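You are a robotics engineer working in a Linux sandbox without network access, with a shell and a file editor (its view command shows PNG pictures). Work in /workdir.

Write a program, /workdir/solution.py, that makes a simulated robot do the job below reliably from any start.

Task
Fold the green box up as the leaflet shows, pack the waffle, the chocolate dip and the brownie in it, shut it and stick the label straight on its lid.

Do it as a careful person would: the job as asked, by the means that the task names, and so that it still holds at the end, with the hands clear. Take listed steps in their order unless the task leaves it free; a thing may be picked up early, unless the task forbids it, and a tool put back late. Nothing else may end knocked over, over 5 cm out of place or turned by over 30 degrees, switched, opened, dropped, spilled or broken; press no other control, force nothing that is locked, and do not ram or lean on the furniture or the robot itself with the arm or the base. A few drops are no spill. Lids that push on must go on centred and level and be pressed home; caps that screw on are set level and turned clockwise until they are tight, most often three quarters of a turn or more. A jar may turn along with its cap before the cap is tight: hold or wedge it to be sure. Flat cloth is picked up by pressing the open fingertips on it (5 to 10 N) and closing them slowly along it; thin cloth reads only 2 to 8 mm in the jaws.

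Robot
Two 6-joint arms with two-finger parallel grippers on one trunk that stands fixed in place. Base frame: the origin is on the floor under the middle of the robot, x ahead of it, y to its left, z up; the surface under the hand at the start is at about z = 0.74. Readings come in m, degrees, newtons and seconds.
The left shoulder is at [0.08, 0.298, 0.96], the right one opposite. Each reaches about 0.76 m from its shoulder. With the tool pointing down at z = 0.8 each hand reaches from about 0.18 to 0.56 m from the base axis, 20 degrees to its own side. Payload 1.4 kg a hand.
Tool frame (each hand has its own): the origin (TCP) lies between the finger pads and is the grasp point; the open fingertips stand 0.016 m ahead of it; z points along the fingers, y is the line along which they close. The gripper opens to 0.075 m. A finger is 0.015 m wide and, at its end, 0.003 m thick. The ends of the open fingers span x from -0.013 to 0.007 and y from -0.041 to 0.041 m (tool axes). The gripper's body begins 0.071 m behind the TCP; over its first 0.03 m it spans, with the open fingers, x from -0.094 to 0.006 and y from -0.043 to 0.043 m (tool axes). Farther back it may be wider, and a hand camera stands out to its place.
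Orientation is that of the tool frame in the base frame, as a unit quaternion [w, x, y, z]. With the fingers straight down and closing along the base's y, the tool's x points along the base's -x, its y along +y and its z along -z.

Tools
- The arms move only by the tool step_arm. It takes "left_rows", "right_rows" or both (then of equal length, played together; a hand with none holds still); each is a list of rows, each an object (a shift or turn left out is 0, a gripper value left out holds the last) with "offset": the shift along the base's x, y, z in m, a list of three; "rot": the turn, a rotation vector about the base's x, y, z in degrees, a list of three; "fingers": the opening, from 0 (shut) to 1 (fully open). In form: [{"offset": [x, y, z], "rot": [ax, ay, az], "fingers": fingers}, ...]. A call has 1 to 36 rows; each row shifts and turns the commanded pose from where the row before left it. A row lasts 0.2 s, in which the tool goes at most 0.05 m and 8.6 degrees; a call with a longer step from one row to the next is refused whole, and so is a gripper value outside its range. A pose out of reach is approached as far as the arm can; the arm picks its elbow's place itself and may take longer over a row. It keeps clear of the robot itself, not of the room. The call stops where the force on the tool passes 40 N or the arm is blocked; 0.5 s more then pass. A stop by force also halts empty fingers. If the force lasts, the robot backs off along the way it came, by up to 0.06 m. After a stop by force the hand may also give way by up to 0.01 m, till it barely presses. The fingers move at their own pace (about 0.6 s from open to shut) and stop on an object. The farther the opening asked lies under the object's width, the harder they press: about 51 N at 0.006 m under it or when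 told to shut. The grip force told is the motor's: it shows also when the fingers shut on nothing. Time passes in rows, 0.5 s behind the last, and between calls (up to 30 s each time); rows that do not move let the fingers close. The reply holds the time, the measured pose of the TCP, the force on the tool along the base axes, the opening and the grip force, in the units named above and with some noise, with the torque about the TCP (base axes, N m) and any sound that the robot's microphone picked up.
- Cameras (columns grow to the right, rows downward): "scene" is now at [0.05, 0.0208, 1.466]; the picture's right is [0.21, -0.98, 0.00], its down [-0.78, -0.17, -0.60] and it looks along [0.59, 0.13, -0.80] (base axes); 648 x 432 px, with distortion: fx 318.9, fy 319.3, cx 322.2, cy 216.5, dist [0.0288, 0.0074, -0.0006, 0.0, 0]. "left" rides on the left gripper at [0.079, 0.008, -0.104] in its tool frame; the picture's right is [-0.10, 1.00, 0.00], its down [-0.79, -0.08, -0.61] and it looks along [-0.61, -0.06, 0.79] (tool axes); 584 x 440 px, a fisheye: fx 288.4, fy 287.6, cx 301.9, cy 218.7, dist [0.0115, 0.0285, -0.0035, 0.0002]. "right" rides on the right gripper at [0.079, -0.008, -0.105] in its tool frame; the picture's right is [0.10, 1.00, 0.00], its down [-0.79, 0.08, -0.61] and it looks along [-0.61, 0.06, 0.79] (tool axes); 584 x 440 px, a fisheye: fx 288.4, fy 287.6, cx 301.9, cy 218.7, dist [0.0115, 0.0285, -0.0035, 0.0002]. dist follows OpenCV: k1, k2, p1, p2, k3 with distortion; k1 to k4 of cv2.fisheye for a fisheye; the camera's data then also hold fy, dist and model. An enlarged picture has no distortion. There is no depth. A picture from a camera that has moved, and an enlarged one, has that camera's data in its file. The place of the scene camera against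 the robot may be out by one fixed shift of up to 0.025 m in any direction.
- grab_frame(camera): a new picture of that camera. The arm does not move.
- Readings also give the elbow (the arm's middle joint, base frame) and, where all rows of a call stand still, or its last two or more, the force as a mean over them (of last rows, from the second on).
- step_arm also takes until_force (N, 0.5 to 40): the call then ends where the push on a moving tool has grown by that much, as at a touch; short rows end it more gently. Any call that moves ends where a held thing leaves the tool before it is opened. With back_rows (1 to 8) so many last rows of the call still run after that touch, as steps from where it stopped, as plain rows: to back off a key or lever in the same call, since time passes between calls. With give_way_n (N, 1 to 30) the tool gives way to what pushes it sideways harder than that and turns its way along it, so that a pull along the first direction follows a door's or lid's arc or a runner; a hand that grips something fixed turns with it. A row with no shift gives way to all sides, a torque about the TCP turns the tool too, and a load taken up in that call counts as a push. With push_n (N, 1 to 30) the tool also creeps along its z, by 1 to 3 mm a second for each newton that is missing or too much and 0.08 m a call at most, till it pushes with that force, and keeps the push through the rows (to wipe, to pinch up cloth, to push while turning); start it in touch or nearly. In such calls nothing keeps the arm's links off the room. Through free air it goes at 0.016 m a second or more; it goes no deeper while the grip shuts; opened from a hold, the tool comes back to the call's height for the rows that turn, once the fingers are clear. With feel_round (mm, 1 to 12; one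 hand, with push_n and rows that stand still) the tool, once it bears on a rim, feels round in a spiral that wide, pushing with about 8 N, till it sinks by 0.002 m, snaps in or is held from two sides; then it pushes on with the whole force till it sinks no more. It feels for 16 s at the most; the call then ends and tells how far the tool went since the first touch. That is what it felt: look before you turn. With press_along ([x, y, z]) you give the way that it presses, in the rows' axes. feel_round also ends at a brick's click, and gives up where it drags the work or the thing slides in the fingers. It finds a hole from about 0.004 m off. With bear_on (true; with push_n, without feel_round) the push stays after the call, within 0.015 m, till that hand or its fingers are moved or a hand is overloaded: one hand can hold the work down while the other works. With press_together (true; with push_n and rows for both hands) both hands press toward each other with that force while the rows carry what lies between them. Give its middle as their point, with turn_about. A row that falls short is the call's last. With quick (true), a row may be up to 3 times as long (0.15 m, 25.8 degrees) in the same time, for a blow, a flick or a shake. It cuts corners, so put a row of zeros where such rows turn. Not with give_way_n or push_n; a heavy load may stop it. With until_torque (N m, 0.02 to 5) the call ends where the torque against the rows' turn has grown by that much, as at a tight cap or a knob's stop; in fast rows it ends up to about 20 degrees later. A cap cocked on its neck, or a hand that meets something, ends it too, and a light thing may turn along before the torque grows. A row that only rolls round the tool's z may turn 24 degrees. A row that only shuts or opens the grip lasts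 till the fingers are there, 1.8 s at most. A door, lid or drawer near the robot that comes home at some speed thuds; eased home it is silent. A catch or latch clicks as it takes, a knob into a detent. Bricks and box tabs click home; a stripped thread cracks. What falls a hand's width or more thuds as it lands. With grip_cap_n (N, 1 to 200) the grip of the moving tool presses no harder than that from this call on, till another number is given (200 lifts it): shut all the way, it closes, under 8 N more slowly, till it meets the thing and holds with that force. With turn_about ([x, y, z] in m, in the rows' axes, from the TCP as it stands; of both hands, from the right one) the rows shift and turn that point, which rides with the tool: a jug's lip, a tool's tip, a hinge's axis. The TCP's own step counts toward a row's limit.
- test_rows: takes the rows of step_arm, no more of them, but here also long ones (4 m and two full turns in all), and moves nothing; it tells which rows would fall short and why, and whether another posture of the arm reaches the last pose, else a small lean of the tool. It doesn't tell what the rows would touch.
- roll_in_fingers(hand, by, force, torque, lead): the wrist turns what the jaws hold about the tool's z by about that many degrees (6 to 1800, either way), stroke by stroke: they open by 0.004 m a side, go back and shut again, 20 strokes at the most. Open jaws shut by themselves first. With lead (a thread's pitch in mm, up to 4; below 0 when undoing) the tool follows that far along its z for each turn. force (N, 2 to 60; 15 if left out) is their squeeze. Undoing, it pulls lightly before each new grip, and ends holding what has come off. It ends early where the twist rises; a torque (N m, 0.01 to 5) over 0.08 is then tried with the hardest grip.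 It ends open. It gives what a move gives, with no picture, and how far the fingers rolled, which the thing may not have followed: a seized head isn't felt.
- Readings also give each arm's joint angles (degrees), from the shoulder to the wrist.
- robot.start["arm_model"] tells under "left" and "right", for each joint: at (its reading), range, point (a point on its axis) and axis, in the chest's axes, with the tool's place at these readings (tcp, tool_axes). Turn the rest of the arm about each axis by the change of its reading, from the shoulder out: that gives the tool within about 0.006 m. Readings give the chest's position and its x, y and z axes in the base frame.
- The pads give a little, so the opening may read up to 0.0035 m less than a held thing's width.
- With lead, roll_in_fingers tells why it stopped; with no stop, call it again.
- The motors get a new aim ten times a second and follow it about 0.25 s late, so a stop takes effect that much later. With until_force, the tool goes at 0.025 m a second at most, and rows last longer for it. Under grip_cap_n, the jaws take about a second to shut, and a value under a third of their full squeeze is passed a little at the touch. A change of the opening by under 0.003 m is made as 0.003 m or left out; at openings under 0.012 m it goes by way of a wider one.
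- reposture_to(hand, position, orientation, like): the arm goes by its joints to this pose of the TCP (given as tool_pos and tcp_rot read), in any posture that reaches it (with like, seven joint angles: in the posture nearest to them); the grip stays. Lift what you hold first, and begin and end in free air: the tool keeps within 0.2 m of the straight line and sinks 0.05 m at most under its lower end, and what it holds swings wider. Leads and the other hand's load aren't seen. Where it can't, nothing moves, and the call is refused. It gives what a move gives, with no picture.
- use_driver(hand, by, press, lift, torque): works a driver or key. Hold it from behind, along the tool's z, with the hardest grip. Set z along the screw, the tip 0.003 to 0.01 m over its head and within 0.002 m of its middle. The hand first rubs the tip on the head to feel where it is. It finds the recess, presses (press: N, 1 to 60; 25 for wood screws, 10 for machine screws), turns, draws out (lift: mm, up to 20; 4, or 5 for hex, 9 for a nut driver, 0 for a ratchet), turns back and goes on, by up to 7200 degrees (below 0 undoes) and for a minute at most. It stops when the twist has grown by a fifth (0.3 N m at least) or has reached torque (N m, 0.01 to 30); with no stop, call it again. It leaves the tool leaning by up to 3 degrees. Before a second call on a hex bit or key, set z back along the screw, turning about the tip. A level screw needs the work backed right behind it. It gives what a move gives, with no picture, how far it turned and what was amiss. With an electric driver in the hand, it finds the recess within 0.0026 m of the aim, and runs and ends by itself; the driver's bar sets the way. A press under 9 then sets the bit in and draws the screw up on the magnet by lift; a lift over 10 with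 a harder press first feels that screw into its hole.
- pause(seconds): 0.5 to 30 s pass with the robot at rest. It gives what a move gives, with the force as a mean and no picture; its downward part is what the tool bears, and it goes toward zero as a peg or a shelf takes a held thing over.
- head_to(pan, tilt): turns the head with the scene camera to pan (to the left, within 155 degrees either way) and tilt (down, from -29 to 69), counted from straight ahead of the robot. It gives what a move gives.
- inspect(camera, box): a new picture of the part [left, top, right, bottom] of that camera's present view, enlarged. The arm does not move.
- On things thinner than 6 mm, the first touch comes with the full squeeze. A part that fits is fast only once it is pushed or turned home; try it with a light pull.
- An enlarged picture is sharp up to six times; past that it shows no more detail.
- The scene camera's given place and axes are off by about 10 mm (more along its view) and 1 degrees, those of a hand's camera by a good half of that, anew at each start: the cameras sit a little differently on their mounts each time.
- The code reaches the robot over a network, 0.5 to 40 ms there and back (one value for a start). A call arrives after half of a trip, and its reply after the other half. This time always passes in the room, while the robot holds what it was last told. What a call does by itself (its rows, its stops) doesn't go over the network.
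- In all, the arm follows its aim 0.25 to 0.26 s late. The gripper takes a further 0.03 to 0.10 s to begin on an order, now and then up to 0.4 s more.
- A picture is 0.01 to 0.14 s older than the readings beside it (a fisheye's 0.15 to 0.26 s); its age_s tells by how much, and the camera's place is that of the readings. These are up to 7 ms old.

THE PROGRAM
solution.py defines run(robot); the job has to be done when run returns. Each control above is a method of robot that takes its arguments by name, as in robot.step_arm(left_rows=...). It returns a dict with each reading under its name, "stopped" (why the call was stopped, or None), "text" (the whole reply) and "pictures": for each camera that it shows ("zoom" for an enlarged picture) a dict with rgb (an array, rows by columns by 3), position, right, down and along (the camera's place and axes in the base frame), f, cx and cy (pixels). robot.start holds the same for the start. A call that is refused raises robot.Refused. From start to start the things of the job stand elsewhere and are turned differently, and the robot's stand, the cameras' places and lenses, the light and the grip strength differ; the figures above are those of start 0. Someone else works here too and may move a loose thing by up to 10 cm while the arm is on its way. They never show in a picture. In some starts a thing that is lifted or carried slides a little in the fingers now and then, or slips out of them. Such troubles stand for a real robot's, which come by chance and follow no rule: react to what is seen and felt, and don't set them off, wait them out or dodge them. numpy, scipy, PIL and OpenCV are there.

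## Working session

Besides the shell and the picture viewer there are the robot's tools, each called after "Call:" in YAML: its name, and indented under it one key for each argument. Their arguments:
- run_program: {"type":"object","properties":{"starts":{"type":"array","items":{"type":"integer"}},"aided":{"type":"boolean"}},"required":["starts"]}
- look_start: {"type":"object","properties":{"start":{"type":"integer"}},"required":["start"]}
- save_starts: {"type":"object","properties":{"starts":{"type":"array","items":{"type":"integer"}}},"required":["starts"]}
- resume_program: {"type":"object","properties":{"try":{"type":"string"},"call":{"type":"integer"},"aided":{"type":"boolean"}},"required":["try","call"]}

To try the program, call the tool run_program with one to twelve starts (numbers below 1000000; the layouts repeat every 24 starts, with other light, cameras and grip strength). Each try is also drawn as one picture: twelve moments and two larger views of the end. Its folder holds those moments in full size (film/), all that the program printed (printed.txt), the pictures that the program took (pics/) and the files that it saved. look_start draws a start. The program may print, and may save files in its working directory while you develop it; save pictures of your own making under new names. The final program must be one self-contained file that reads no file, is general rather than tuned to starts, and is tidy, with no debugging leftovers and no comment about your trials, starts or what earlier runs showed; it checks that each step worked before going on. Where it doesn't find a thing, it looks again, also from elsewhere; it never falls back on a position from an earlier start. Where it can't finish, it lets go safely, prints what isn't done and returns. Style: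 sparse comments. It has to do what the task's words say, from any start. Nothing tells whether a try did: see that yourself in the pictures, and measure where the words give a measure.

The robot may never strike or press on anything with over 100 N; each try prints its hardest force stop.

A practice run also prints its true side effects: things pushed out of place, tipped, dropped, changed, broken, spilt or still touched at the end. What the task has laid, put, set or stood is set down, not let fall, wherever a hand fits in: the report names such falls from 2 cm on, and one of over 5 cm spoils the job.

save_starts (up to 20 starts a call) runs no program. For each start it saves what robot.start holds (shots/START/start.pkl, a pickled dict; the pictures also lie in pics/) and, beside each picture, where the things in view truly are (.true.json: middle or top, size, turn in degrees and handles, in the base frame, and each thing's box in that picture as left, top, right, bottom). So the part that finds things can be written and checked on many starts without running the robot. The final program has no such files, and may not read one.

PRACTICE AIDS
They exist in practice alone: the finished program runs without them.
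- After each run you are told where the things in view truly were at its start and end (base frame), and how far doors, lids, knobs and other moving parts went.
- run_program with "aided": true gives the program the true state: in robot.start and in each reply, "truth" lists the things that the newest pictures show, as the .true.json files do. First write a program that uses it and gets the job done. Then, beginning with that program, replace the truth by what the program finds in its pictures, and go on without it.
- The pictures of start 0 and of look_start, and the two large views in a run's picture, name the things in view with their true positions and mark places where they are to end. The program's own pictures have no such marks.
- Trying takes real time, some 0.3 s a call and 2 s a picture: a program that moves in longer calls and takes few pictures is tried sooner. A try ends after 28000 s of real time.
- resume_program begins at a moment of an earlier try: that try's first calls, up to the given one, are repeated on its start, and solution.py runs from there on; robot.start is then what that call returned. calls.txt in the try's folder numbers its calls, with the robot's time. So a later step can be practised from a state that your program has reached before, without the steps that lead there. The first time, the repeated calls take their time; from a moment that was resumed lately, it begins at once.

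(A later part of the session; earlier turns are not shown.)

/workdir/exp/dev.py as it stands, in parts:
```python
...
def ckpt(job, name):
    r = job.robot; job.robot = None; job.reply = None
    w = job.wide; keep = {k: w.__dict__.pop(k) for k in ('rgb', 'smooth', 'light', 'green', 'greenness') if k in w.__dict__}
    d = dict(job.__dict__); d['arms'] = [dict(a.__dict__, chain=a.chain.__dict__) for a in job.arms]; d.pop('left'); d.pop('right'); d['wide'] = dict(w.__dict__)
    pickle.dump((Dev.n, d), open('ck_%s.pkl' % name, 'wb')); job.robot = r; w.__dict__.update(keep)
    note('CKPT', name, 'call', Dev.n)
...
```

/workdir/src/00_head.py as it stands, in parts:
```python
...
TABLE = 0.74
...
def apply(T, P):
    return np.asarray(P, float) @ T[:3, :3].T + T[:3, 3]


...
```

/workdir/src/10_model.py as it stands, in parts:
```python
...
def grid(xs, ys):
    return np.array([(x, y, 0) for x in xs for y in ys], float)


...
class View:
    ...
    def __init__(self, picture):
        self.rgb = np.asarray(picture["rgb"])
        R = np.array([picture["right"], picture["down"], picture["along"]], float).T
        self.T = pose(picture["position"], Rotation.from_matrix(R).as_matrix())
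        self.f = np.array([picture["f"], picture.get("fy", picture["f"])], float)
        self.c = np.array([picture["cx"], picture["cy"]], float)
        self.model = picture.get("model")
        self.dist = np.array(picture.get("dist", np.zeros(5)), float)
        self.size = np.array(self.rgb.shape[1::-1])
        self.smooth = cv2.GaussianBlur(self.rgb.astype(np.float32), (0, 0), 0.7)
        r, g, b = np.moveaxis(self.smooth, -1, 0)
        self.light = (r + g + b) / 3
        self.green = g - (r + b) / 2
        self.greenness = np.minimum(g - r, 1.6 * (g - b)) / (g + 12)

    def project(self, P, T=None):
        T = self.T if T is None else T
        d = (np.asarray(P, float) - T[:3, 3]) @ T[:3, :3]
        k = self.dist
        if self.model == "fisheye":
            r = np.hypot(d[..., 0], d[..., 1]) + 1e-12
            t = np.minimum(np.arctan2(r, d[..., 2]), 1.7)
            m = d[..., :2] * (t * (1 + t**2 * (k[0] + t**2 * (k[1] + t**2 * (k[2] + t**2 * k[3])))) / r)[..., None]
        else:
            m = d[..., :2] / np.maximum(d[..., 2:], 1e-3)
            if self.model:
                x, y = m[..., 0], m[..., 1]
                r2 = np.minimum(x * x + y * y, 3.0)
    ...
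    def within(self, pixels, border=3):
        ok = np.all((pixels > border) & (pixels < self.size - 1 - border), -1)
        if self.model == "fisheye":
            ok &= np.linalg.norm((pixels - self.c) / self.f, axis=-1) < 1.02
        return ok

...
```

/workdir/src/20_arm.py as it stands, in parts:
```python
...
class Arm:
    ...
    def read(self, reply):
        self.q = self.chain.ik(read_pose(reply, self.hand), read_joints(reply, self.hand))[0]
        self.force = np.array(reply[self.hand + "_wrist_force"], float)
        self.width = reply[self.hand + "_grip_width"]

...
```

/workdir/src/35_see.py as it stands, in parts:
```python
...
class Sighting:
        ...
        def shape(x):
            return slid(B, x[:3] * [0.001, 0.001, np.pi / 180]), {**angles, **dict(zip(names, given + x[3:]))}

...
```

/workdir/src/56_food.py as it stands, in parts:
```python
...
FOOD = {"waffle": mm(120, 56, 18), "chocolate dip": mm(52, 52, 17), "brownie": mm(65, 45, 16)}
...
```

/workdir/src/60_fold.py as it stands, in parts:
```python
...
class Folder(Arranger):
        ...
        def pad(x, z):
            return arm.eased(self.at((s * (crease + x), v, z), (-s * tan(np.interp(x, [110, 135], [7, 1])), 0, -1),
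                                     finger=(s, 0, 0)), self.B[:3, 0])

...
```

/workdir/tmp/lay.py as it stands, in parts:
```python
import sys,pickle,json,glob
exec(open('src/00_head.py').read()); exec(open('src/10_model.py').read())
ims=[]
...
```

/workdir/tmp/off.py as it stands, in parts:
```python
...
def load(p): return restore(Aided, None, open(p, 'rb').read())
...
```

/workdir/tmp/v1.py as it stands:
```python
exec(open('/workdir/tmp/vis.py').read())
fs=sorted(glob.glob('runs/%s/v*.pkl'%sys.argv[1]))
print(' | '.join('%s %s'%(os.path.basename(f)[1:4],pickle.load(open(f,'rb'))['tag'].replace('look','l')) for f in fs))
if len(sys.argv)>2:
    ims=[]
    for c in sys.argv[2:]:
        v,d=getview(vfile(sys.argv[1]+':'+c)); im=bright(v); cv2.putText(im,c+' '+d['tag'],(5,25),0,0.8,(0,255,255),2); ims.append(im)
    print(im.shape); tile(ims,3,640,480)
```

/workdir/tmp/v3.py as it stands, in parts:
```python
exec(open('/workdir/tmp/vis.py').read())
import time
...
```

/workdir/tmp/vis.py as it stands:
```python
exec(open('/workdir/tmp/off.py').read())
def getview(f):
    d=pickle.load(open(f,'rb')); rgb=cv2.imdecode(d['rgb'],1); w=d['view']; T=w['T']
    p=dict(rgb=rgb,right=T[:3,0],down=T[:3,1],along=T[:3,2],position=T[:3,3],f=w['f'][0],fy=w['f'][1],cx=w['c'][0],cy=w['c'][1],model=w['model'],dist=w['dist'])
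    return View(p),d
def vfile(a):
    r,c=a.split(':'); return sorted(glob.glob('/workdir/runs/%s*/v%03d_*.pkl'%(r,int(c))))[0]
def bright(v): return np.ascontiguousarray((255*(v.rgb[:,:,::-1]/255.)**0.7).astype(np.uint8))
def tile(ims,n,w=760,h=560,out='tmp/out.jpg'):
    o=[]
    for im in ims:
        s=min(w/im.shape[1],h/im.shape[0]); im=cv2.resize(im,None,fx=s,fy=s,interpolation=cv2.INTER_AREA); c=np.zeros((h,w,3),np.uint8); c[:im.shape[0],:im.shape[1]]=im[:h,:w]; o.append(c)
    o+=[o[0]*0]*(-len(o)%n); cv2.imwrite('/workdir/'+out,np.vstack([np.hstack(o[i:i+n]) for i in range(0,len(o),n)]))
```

```bash
cd /workdir && cat src/70_lid.py; cat tmp/off.py | head -40; ls runs | tail -60 | tr '\n' ' '
```

```text
# ---------------------------------------------------------------- shutting the lid

CLASP = 0.034


class Shutter(Folder):
    def hold_side(self, arm):
        if arm.load.any():
            return
        T = self.at((arm.side * 99.5, -22, 45), (0, tan(42), -1))
        self.approach(arm, T, 0.42, clear=0.1)
        self.grip(arm, 0.0, grip_cap_n=35)
        self.play({arm: [arm.T] * 4}, loads={arm: [0, 0, -16]})
        self.look()

    def swing_wing(self, arm):
        """Pinches a wing and turns it about its crease, which puts no load on the lid's hinge."""
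        s, name = arm.side, "wing" + "LR"[arm.side > 0]

        def pinch(w):
            return self.on_panel(name, {**self.angles, name: w}, (s * 121, 196, -0.8), (-s * tan(55), -1, 0), (s, 0, 0))

        first = self.angles[name]
        self.approach(arm, pinch(first) @ pose(mm(0, 0, -50)), 0.45, clear=0.19, tolerance=None)
        self.go({arm: pinch(first)}, step=0.012, tolerance=0.002)
        self.grip(arm, 0.0, grip_cap_n=35)
        self.trace("pinched", arm)
        self.go({arm: [pinch(w) for w in np.linspace(first, 105, 8)[1:]]}, turn=5)
        self.trace("swung", arm)
        self.go({arm: [pinch(w) for w in (90, 75, 60)]})
        self.grip(arm, 0.45, grip_cap_n=200)
        self.go({arm: arm.goal @ pose(mm(0, 0, -55))})

    def squeeze_wing(self, arm):
        """One finger pushes the wing past square; the jaws then press it flat on the lid."""
        s, holder, width = arm.side, self.other(arm), 0.068
        hold = holder.load.copy()
        lid = dict(self.angles)

        def jaws(u, ahead=-4):
            return self.on_panel("lid", lid, (s * u, 196, ahead), (-s * tan(55), -1, 0), (s, 0, 0))

        self.approach(arm, jaws(150), width / OPEN, clear=0.19, tolerance=0.002)
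        for u, newtons in ((105, 1.5), (68, 2.5)):
            push = self.force(-s * newtons, 0, 0)
            self.go({arm: jaws(u)}, step=0.008, loads={arm: push, holder: hold - 0.5 * push})
        self.trace("past", arm)
        self.go({arm: jaws(66, 4)}, step=0.004, loads={arm: np.zeros(3), holder: hold})
        self.grip(arm, 0.012 / OPEN, grip_cap_n=200)
        self.trace("squeezed", arm)
        self.grip(arm, 1.0)
        self.go({arm: [jaws(66, 32), jaws(150, 32)]}, step=0.012)

    def swing_tuck(self, arm):
        def pinch(w):
            return self.on_panel("tuck", {**self.angles, "tuck": w}, (arm.side * 50, 286, -0.8), (-arm.side * tan(50), -1, 0), (arm.side, 0, 0))

        first = self.angles["tuck"]
        self.approach(arm, pinch(first) @ pose(mm(0, 0, -55)), 0.45, clear=0.2, tolerance=None)
        self.go({arm: pinch(first)}, step=0.012, tolerance=0.002)
        self.grip(arm, 0.0, grip_cap_n=35)
        self.trace("pinched", arm)
        self.go({arm: [pinch(w) for w in np.linspace(first, 83, 8)[1:]]}, turn=5, loads={arm: self.force(0, 1, -2)})
        self.bear({arm: self.force(0, -0.5, -3)}, 2)
        self.trace("swung", arm)

    def astride(self, arm, lid, depth, roll, width, off=0):
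        """Jaws across the lid's end, the rear fingertip on the lid; roll tips the hand back from the lid's plane."""
        s = arm.side
        hand = rx(-roll) @ np.array([[-s * tan(35), -1, 0], [s, 0, 0]]).T
        T = self.on_panel("lid", {**self.angles, "lid": lid}, (s * 20, 249.1 - depth, -CARD * 1000 - off), *hand.T)
        return T @ pose([0, width / 2 * np.sign(T[:3, 1] @ self.force(0, -1, -0.5)), 0])

    def clasp_lid(self, arm):
        """Takes the bent tuck flap over from the other hand, pushes it down and squeezes it toward the lid."""
        other, width = self.other(arm), 0.062
        lid = np.degrees((61.6 - 37 - 1000 * apply(inv(self.B) @ other.T, TIP)[1]) / 119.4) + 1.57 * (90 - self.angles["back"])
        lid = min(lid, self.angles["lid"] + 2)

        def clasp(depth, width, off):
            path = line(arm.goal, self.astride(arm, lid, depth, 0, width, off), 0.004)
            self.play({arm: path + path[-1:]}, width / OPEN)
            self.insist(arm, 0.005, 16)
            self.trace("clasped %s" % np.round(self.B[:3, :3].T @ arm.load, 1), arm)
            return arm.lag[2] > -0.01

        self.approach(arm, self.astride(arm, lid, -15, 0, width, 16), width / OPEN, clear=0.25, tolerance=0.002)
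        self.go({arm: self.astride(arm, lid, -2, 0, width, 16)}, step=0.004)
        self.bear({arm: [0, 0, -4], other: np.zeros(3)}, 3)
        self.grip(other, 0.22, grip_cap_n=200)
        self.go({other: [shifted(other.goal, self.force(other.side * u, v, z) / 1000) for u, v, z in ((20, -18, 0), (35, -35, 5), (80, -35, 30))]})
        self.trace("handed", arm)
        for _ in range(3):
            if clasp(9, width, 16) and clasp(19, 0.055, 9):
                break
            # The rear finger stands on the lid's edge.
            lid -= 4
            self.go({arm: [self.astride(arm, lid + k, -6, 0, width, 16) for k in (4, 0, 0)]}, step=0.005, loads={arm: [0, 0, -3]})
        if not (arm.lag[2] > -0.01 and clasp(22, 0.044, 2) and clasp(24, CLASP, 0)):
            raise Stopped("the jaws have not got over the tuck flap")

    def lower_lid(self, arm):
        """Swings the clasped lid down, then rolls the hand over the rear fingertip so that the flap opens inside the box."""
        width = CLASP
        for lid, newtons in ((15, 6), (30, 4.5), (45, 2.5), (64, 1)):
            self.go({arm: self.astride(arm, lid, 24, 0, width)}, turn=4, loads={arm: [0, 0, -newtons]})
            self.trace("lid %d" % lid, arm)
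            if np.linalg.norm(arm.lag) > 0.035:
                raise Stopped("the lid is caught")
        for lid, roll, wider, newtons in ((69, 20, 0.04, 3), (72, 42, 0.046, 4), (77, 70, 0.05, 5), (88, 88, 0.04, 7)):
            path = line(arm.goal, self.astride(arm, lid, 22, roll, wider), 0.005, 4)
            self.play({arm: path}, np.linspace(width, wider, len(path) + 1)[1:] / OPEN, {arm: [0, 0, -newtons]})
            width = wider
            self.trace("roll %d" % lid, arm)
        self.let_go(arm, 0.06)

    def press_lid(self, arm):
        def tip(lid):
            return self.at(self.spot("lid", (arm.side * 30, 228, -1.6), lid=lid, back=90), (-arm.side * 0.3, 0.15, -1))

        first = min(self.angles["lid"], 88)
        self.approach(arm, raised(tip(first), 0.008), 0.0, clear=0.16, tolerance=0.002)
        self.go({arm: [tip(lid) for lid in np.linspace(first, 91, 4)]}, step=0.005, loads={arm: [0, 0, -2]})
        self.bear({arm: [0, 0, -12]})
        self.trace("pressed", arm)
        self.let_go(arm, 0.06)
# offline helpers: exec(open('tmp/off.py').read())
import glob, pickle, os, sys
os.chdir('/workdir/tmp')
for f in sorted(glob.glob('/workdir/src/*.py')) + ['/workdir/exp/dev.py', '/workdir/exp/aid.py']: exec(open(f).read())
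os.chdir('/workdir')
def load(p): return restore(Aided, None, open(p, 'rb').read())
def boxpts(x0, x1, y0, y1, z0, z1, d=8):
    g = np.stack(np.meshgrid(*[np.linspace(a, b, max(2, int((b - a) / d) + 1)) for a, b in ((x0, x1), (y0, y1), (z0, z1))]), -1).reshape(-1, 3)
    return g[np.any((g == g.min(0)) | (g == g.max(0)), 1)]
def hand_parts(h):
    parts = {}
    for s, n in ((-1, 'f-'), (1, 'f+')):
        P = []
        for z in np.arange(16, -72, -3.0):
            b = 16 - z; x0 = -1 - b * 0.9; t = 3 + 0.25 * b
            for x in np.linspace(x0, 7, int((7 - x0) / 4) + 2):
                P += [(x, s * h, z), (x, s * min(h + t, max(43, h + 3.5)), z)]
        parts[n] = np.array(P)
    parts['body'] = np.r_[boxpts(-94, 6, -43, 43, -101, -71), boxpts(-78, -8, -35, 35, -200, -101)]
    parts['cam'] = np.r_[boxpts(66, 94, -22, 22, -120, -92, 6), np.linspace([0, 0, -135], [75, 0, -112], 14)]
    return {k: v / 1000 for k, v in parts.items()}
def seg_dist(P, a, b):
    t = np.clip((P - a) @ (b - a) / max((b - a) @ (b - a), 1e-12), 0, 1); return np.linalg.norm(P - a - t[:, None] * (b - a), axis=1)
def panel_dist(P, T, outline):
    Q = apply(inv(T), P); z = np.abs(Q[:, 2] + CARD / 2)
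    e = np.min([seg_dist(Q[:, :2], a[:2], b[:2]) for a, b in zip(outline, np.roll(outline, -1, 0))], 0)
    return np.hypot(z, np.where(inside(outline, Q), 0, e)) - CARD / 2
def clearance(T, h, B, angles, limit=12, skip=()):
    out = []; poses = panel_poses(B, angles)
    for n, P in hand_parts(h).items():
        P = apply(T, P); d = (P[:, 2].min() - TABLE) * 1000
        if d < limit: out.append('%s/table %.0f' % (n, d))
        for k, (_, _, _, o) in PANELS.items():
            if k in skip or apply(poses[k], o)[:, 2].max() < TABLE + 0.004: continue
            d = panel_dist(P, poses[k], o).min() * 1000
            if d < limit: out.append('%s/%s %.0f' % (n, k, d))
    return ', '.join(out)
def reach(arm, T, q=None):
    q, miss = arm.solve(T, arm.aim if q is None else q)
    m = np.degrees(np.minimum(q - arm.chain.low, arm.chain.high - q))
070_start2 070_start4 070_start6 070_start9 071_start0 071_start13 071_start19 071_start2 071_start4 071_start6 071_start9 072_start13 073_start0 073_start13 073_start19 073_start2 073_start4 073_start6 073_start9 074_start0 074_start13 074_start19 074_start2 074_start6 074_start9 075_start2 076_start2 077_start2 078_start0 078_start13 078_start19 078_start2 078_start6 078_start9 079_start0 079_start13 079_start16 079_start19 079_start2 079_start3 079_start6 079_start9 080_start25 080_start28 080_start29 080_start30 080_start31 080_start37 080_start38 080_start47 081_start27 081_start32 081_start35 081_start40 081_start45 081_start49 081_start53 081_start54 081_start55 081_start62 
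```

```bash
cd /workdir && python3 tmp/v1.py 081_start40; ls shots/0 shots/0/pics; python3 -c "
import json
d=json.load(open('shots/0/pics/000_scene.true.json')) if __import__('os').path.exists('shots/0/pics/000_scene.true.json') else None
print(str(d)[:1500])"
```

```text
042 survey | 044 close waffle | 069 survey | 092 l  | 111 l  | 122 l  | 131 l  | 138 l  | 151 l bearL | 162 l fearL | 172 l front | 176 l fearL | 193 l front | 202 l fearL | 215 l outerL | 224 l outerL | 235 l  | 248 l bearR | 256 l fearR | 269 l outerR | 278 l outerR | 288 l outerR | 294 l front | 302 l front | 312 l front | 320 l  | 341 l back | 343 l back | 368 l outerL | 394 l  | 403 l  | 412 l  | 413 survey | 415 close waffle | 455 survey | 456 survey | 458 close chocolate dip | 503 survey | 504 survey | 506 close brownie | 537 survey | 545 l  | 549 l  | 562 l wingR | 575 l wingR | 580 l  | 589 l  | 600 l wingL | 612 l wingL | 652 l lid tuck | 661 l lid | 663 survey | 666 close label | 673 held label | 722 survey
shots/0:
pics
start.pkl

shots/0/pics:
000_left.json
000_left.png
000_left.true.json
000_right.json
000_right.png
000_right.true.json
000_scene.json
000_scene.png
000_scene.true.json
{'time_s': 0.0, 'things': [{'name': 'green box', 'centre': [0.432, 0.085, 0.741], 'size': [0.206, 0.123, 0.003], 'yaw': -76.0, 'tilt': 0, 'foot_top_z': [0.74, 0.743], 'box': [293, 252, 381, 300]}, {'name': 'waffle', 'centre': [0.457, 0.403, 0.749], 'size': [0.12, 0.056, 0.018], 'yaw': 129.0, 'tilt': 0, 'foot_top_z': [0.74, 0.758], 'box': [197, 234, 236, 259]}, {'name': 'green box inside', 'top': [0.435, 0.086, 0.743], 'size': [0.162, 0.096], 'yaw': -76.0}, {'name': 'chocolate dip', 'centre': [0.32, 0.573, 0.748], 'size': [0.052, 0.052, 0.017], 'yaw': -28.0, 'tilt': 0, 'foot_top_z': [0.74, 0.757], 'box': [117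, 263, 142, 284]}, {'name': 'brownie', 'centre': [0.336, 0.398, 0.748], 'size': [0.065, 0.045, 0.016], 'yaw': 170.0, 'tilt': 0, 'foot_top_z': [0.74, 0.756], 'box': [184, 268, 216, 298]}, {'name': 'label', 'centre': [0.402, -0.283, 0.815], 'size': [0.06, 0.09, 0.0], 'yaw': -84.0, 'tilt': 0, 'foot_top_z': [0.814, 0.816], 'box': [492, 286, 534, 332]}, {'name': 'label feeder', 'centre': [0.439, -0.279, 0.777], 'size': [0.12, 0.118, 0.075], 'yaw': -84.0, 'tilt': 0, 'foot_top_z': [0.74, 0.815], 'box': [462, 263, 544, 327]}, {'name': 'green box left inner wall', 'centre': [0.379, 0.29, 0.741], 'handles': [[0.372, 0.315, 0.741]], 'moves': 'turns', 'axis': [0.97, 0.25, 0.0], 'pivot': [0.387, 0.258, 0.741], 'now': 0.0, 'shut_open': [90.0, 0.0], 'box': [233, 256, 265, 300]}, {'name': 'green box left front ear', 'centre': [0.309, 0.185, 0.741], 'handles': [[0.307, 0.208, 0.741]], 'mov
```

```bash
cd /workdir && cat > tmp/w1.py <<'E'
exec(open('/workdir/tmp/vis.py').read())
ims=[]
for a in sys.argv[2:]:
    v,d=getview(vfile(a)); im=bright(v); cv2.putText(im,a+' '+d['tag'],(5,20),0,0.6,(0,255,255),2); ims.append(im)
tile(ims,int(sys.argv[1]),648,440)
E
python3 tmp/w1.py 3 081_start40:42 081_start40:44 081_start40:413 081_start40:458 081_start40:506 081_start40:537 081_start40:666 081_start40:673 081_start40:722
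```

```text
(no output)
```

View /workdir/tmp/out.jpg

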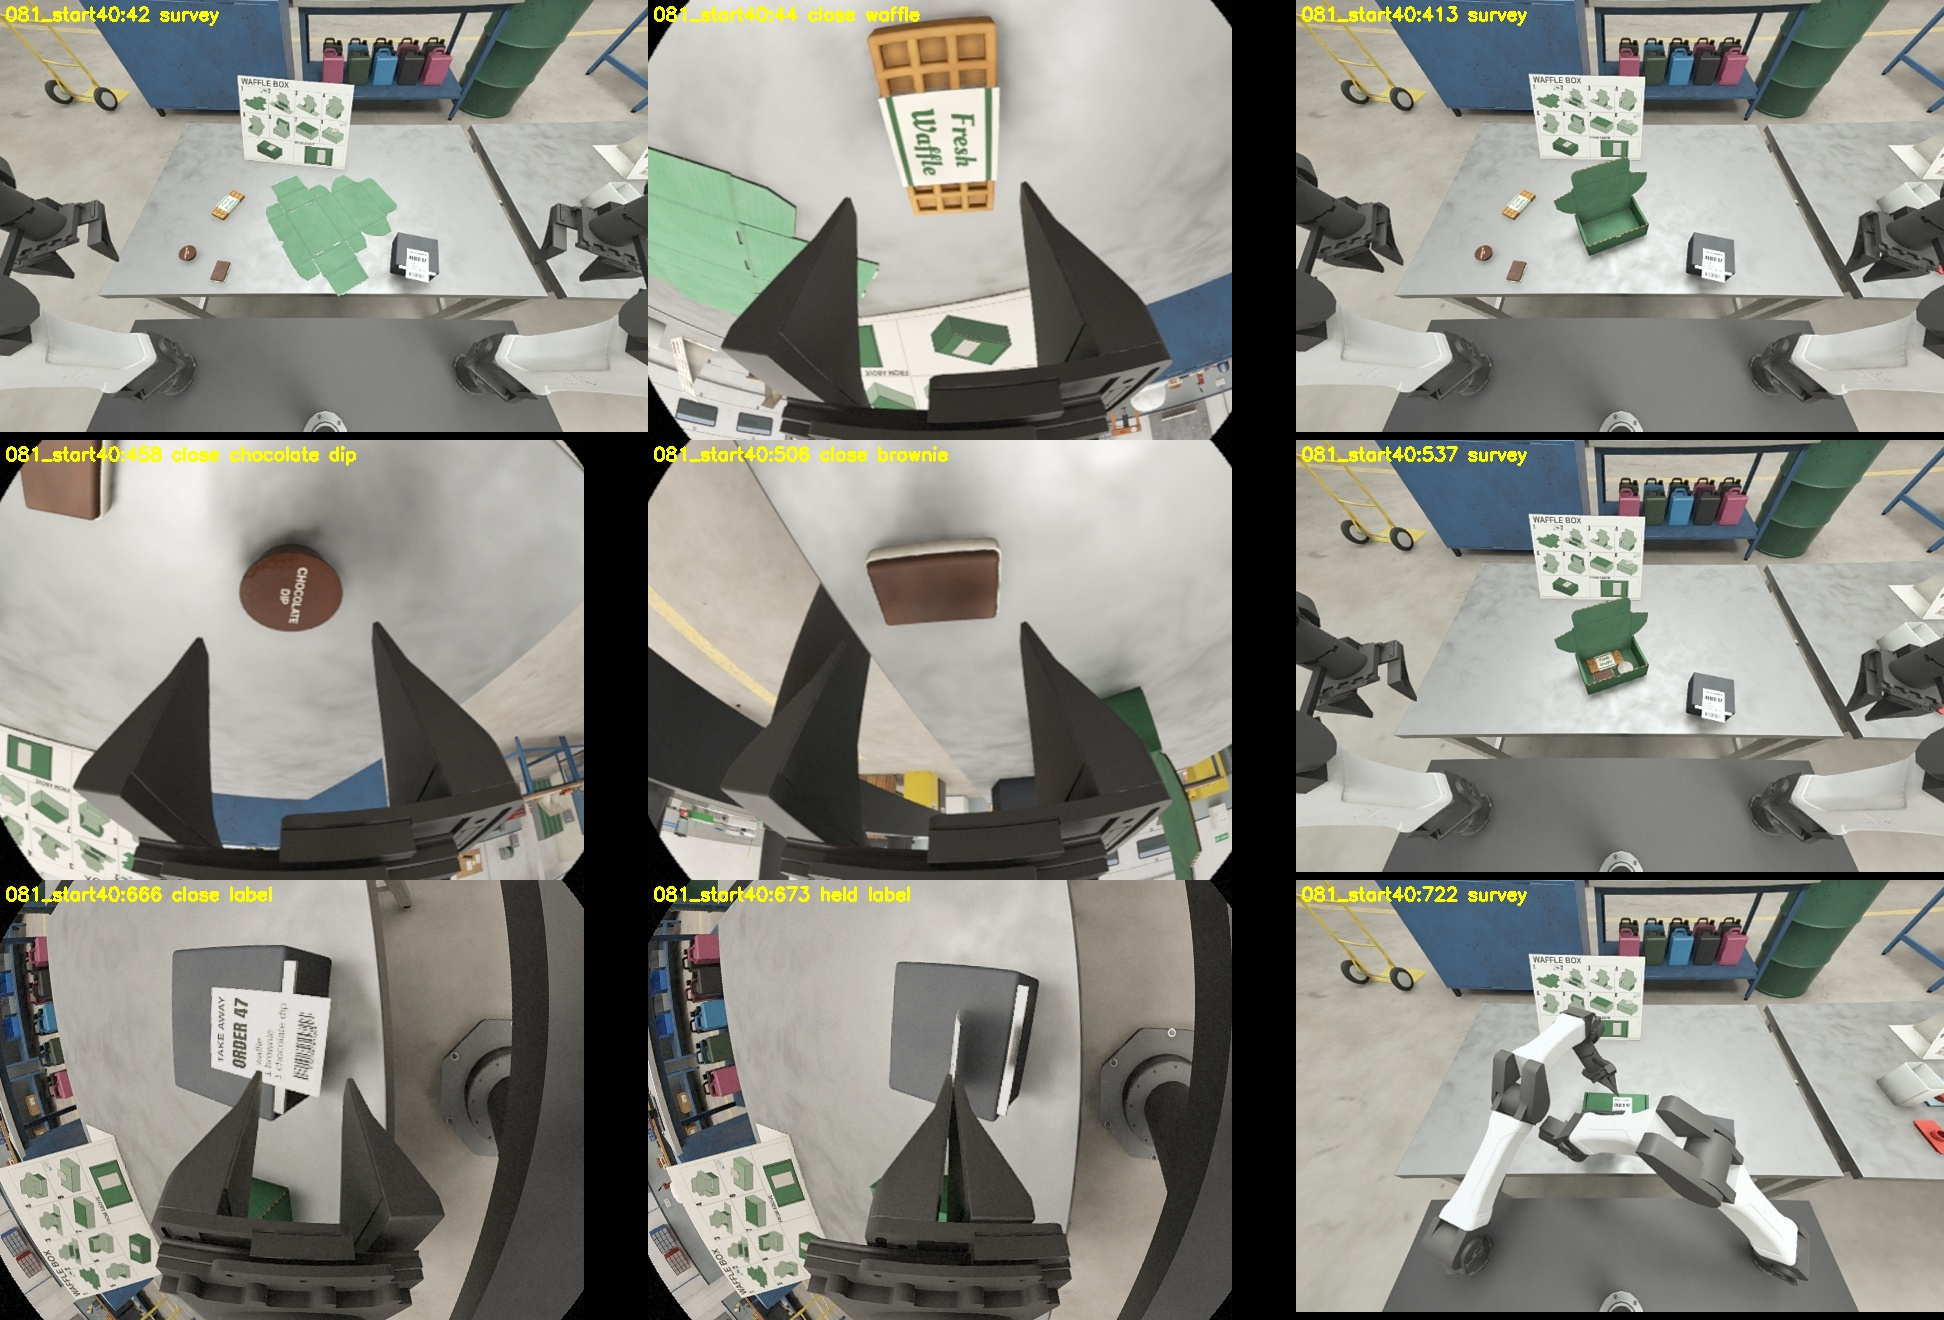

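```bash
cd /workdir && cat > tmp/w2.py <<'E'
exec(open('/workdir/tmp/vis.py').read())
import json
rows={k:[] for k in FOOD}
def add(v,name,c):
    p=v.project(np.array(c)).astype(int); im=np.pad(v.rgb[:,:,::-1],((40,40),(40,40),(0,0)))[p[1]+40-22:p[1]+40+22,p[0]+40-26:p[0]+40+26]
    if im.shape[:2]==(44,52): rows[name].append(cv2.resize(im,None,fx=2,fy=2,interpolation=cv2.INTER_CUBIC))
for r in sorted(glob.glob('runs/0[78]*')):
    fs=sorted(glob.glob(r+'/v*.pkl'))
    if not fs or r[5:8] not in('079','080','081','071'): continue
    v,d=getview(fs[0])
    if d['tag']!='survey': continue
    for k in FOOD:
        if k in d['truth']: add(v,k,apply(d['toff'],d['truth'][k]['centre']))
print([len(x) for x in rows.values()])
tile(sum([x[:32]+[x[0]*0]*(32-len(x[:32])) for x in rows.values()],[]),16,104,88)
E
python3 tmp/w2.py
```

```text
[33, 33, 33]
```

View /workdir/tmp/out.jpg

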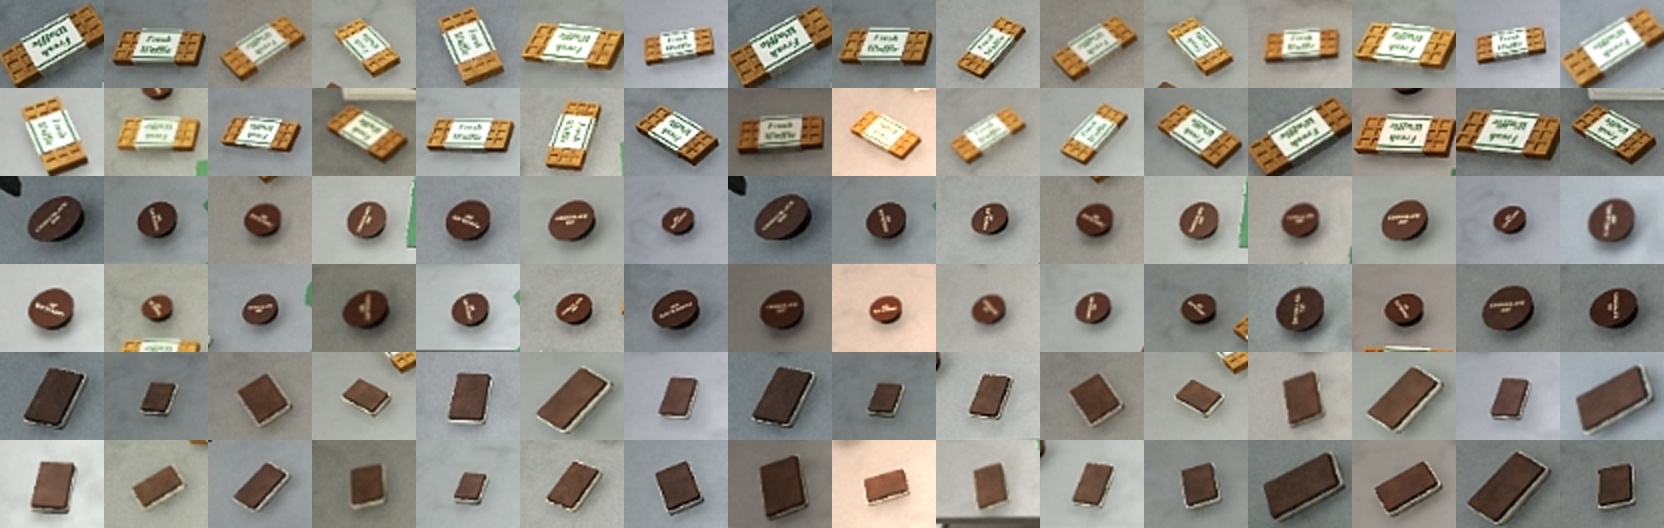

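```bash
cd /workdir && cp -r src src_bak_082 && python3 - <<'E'
import re
p='src/10_model.py'; s=open(p).read()
s=s.replace('''        self.smooth = cv2.GaussianBlur(self.rgb.astype(np.float32), (0, 0), 0.7)
        r, g, b = np.moveaxis(self.smooth, -1, 0)
        self.light = (r + g + b) / 3
        self.green = g - (r + b) / 2
        self.greenness = np.minimum(g - r, 1.6 * (g - b)) / (g + 12)
''','''        smooth = cv2.GaussianBlur(self.rgb.astype(np.float32), (0, 0), 0.7)
        table = self.table_colour(smooth)
        self.grey = table.mean()
        r, g, b = np.moveaxis(smooth * self.grey / table, -1, 0)
        self.light = (r + g + b) / 3
        self.green = g - (r + b) / 2
        self.greenness = np.minimum(g - r, 1.6 * (g - b)) / (g + 12)
        self.warmth = np.minimum(r - b, 2.5 * (r - g)) / (r + b + 20)
        self.yellowness = (g - b) / (g + b + 10)

    def table_colour(self, rgb):
        """The table is plain grey, so it shows the camera's colour cast."""
        pixels = self.project(grid(np.arange(0.3, 0.8, 0.01), np.arange(-0.55, 0.55, 0.01)) + [0, 0, TABLE])
        x, y = pixels[self.within(pixels)].astype(int).T
        colours = np.r_[rgb[y, x], np.full((9, 3), 128, np.float32)]
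        r, g, b = colours.T
        return np.median(colours[(g >= 0.6 * np.percentile(g, 80)) & (g < 1.14 * np.maximum(r, b)) & (r < 1.6 * b)], 0)
''')
open(p,'w').write(s)
E
sed -i "s/('rgb', 'smooth', 'light', 'green', 'greenness')/('rgb', 'light', 'green', 'greenness', 'warmth', 'yellowness')/" exp/dev.py
grep -n "smooth" src/*.py | grep -v 10_model
cat > tmp/w3.py <<'E'
exec(open('/workdir/tmp/vis.py').read())
ims=[]
for a in sys.argv[1:]:
    v,d=getview(vfile(a)); print(a,d['tag'],v.grey)
    ims+=[bright(v),cv2.cvtColor(np.clip(v.warmth*600+60,0,255).astype(np.uint8),cv2.COLOR_GRAY2BGR),cv2.cvtColor(np.clip(v.yellowness*350+60,0,255).astype(np.uint8),cv2.COLOR_GRAY2BGR)]
tile(ims,3,600,420)
E
for r in runs/080* runs/081*; do python3 - $r <<'E'
import sys,glob,pickle,cv2,numpy as np
f=sorted(glob.glob(sys.argv[1]+'/v*.pkl'))[0]; d=pickle.load(open(f,'rb')); im=cv2.imdecode(d['rgb'],1); print(sys.argv[1][5:],f[-12:-4],np.median(im[150:280,150:500].reshape(-1,3),0),d['view']['f'].round(),end=' | ')
E
done
```

```text
080_start25 v042_001 [159. 169. 173.] [320. 321.] | 080_start28 v042_001 [185. 188. 183.] [330. 330.] | 080_start29 v042_001 [166. 174. 152.] [259. 260.] | 080_start30 v042_001 [157. 160. 160.] [237. 237.] | 080_start31 v042_001 [127. 133. 115.] [317. 318.] | 080_start37 v042_001 [163. 169. 166.] [262. 263.] | 080_start38 v042_001 [163. 168. 156.] [262. 262.] | 080_start47 v042_001 [140. 147. 150.] [310. 310.] | 081_start27 v042_001 [115. 110. 103.] [301. 302.] | 081_start32 v042_001 [229. 201. 178.] [247. 247.] | 081_start35 v042_001 [172. 171. 162.] [241. 241.] | 081_start40 v042_001 [174. 178. 171.] [237. 237.] | 081_start45 v042_001 [121. 136. 117.] [301. 302.] | 081_start49 v042_001 [134. 139. 135.] [328. 328.] | 081_start53 v042_001 [154. 147. 138.]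 [305. 306.] | 081_start54 v042_001 [131. 135. 131.] [328. 329.] | 081_start55 v042_001 [120. 126. 122.] [326. 326.] | 081_start62 v042_001 [120. 130. 116.] [278. 279.] | 
```

```bash
cd /workdir && python3 tmp/v1.py 081_start32 | cut -c1-300; python3 tmp/v1.py 081_start45 | tr '|' '\n' | grep -v " l " | tr '\n' '|'; python3 tmp/w3.py 081_start32:42 081_start45:42 081_start40:506
```

```text
042 survey | 044 close brownie | 071 survey | 073 close waffle | 076 survey | 087 l  | 097 l  | 102 l  | 115 l bearL | 126 l fearL | 135 l front | 139 l fearL | 156 l front | 166 l fearL | 179 l outerL | 188 l  | 201 l bearR | 210 l fearR | 223 l outerR | 230 l front | 239 l  | 259 l back | 261 l ba
042 survey | 044 close waffle | 076 survey | 388 survey | 390 close waffle | 424 survey | 425 survey | 427 close chocolate dip | 467 survey | 468 survey | 470 close brownie | 503 survey | 644 survey | 650 close label | 660 survey | 666 close label | 676 survey | 682 close label | 690 held label | 710 survey | 732 survey|081_start32:42 survey 215.20695
081_start45:42 survey 141.64058
081_start40:506 close brownie 154.01068
```

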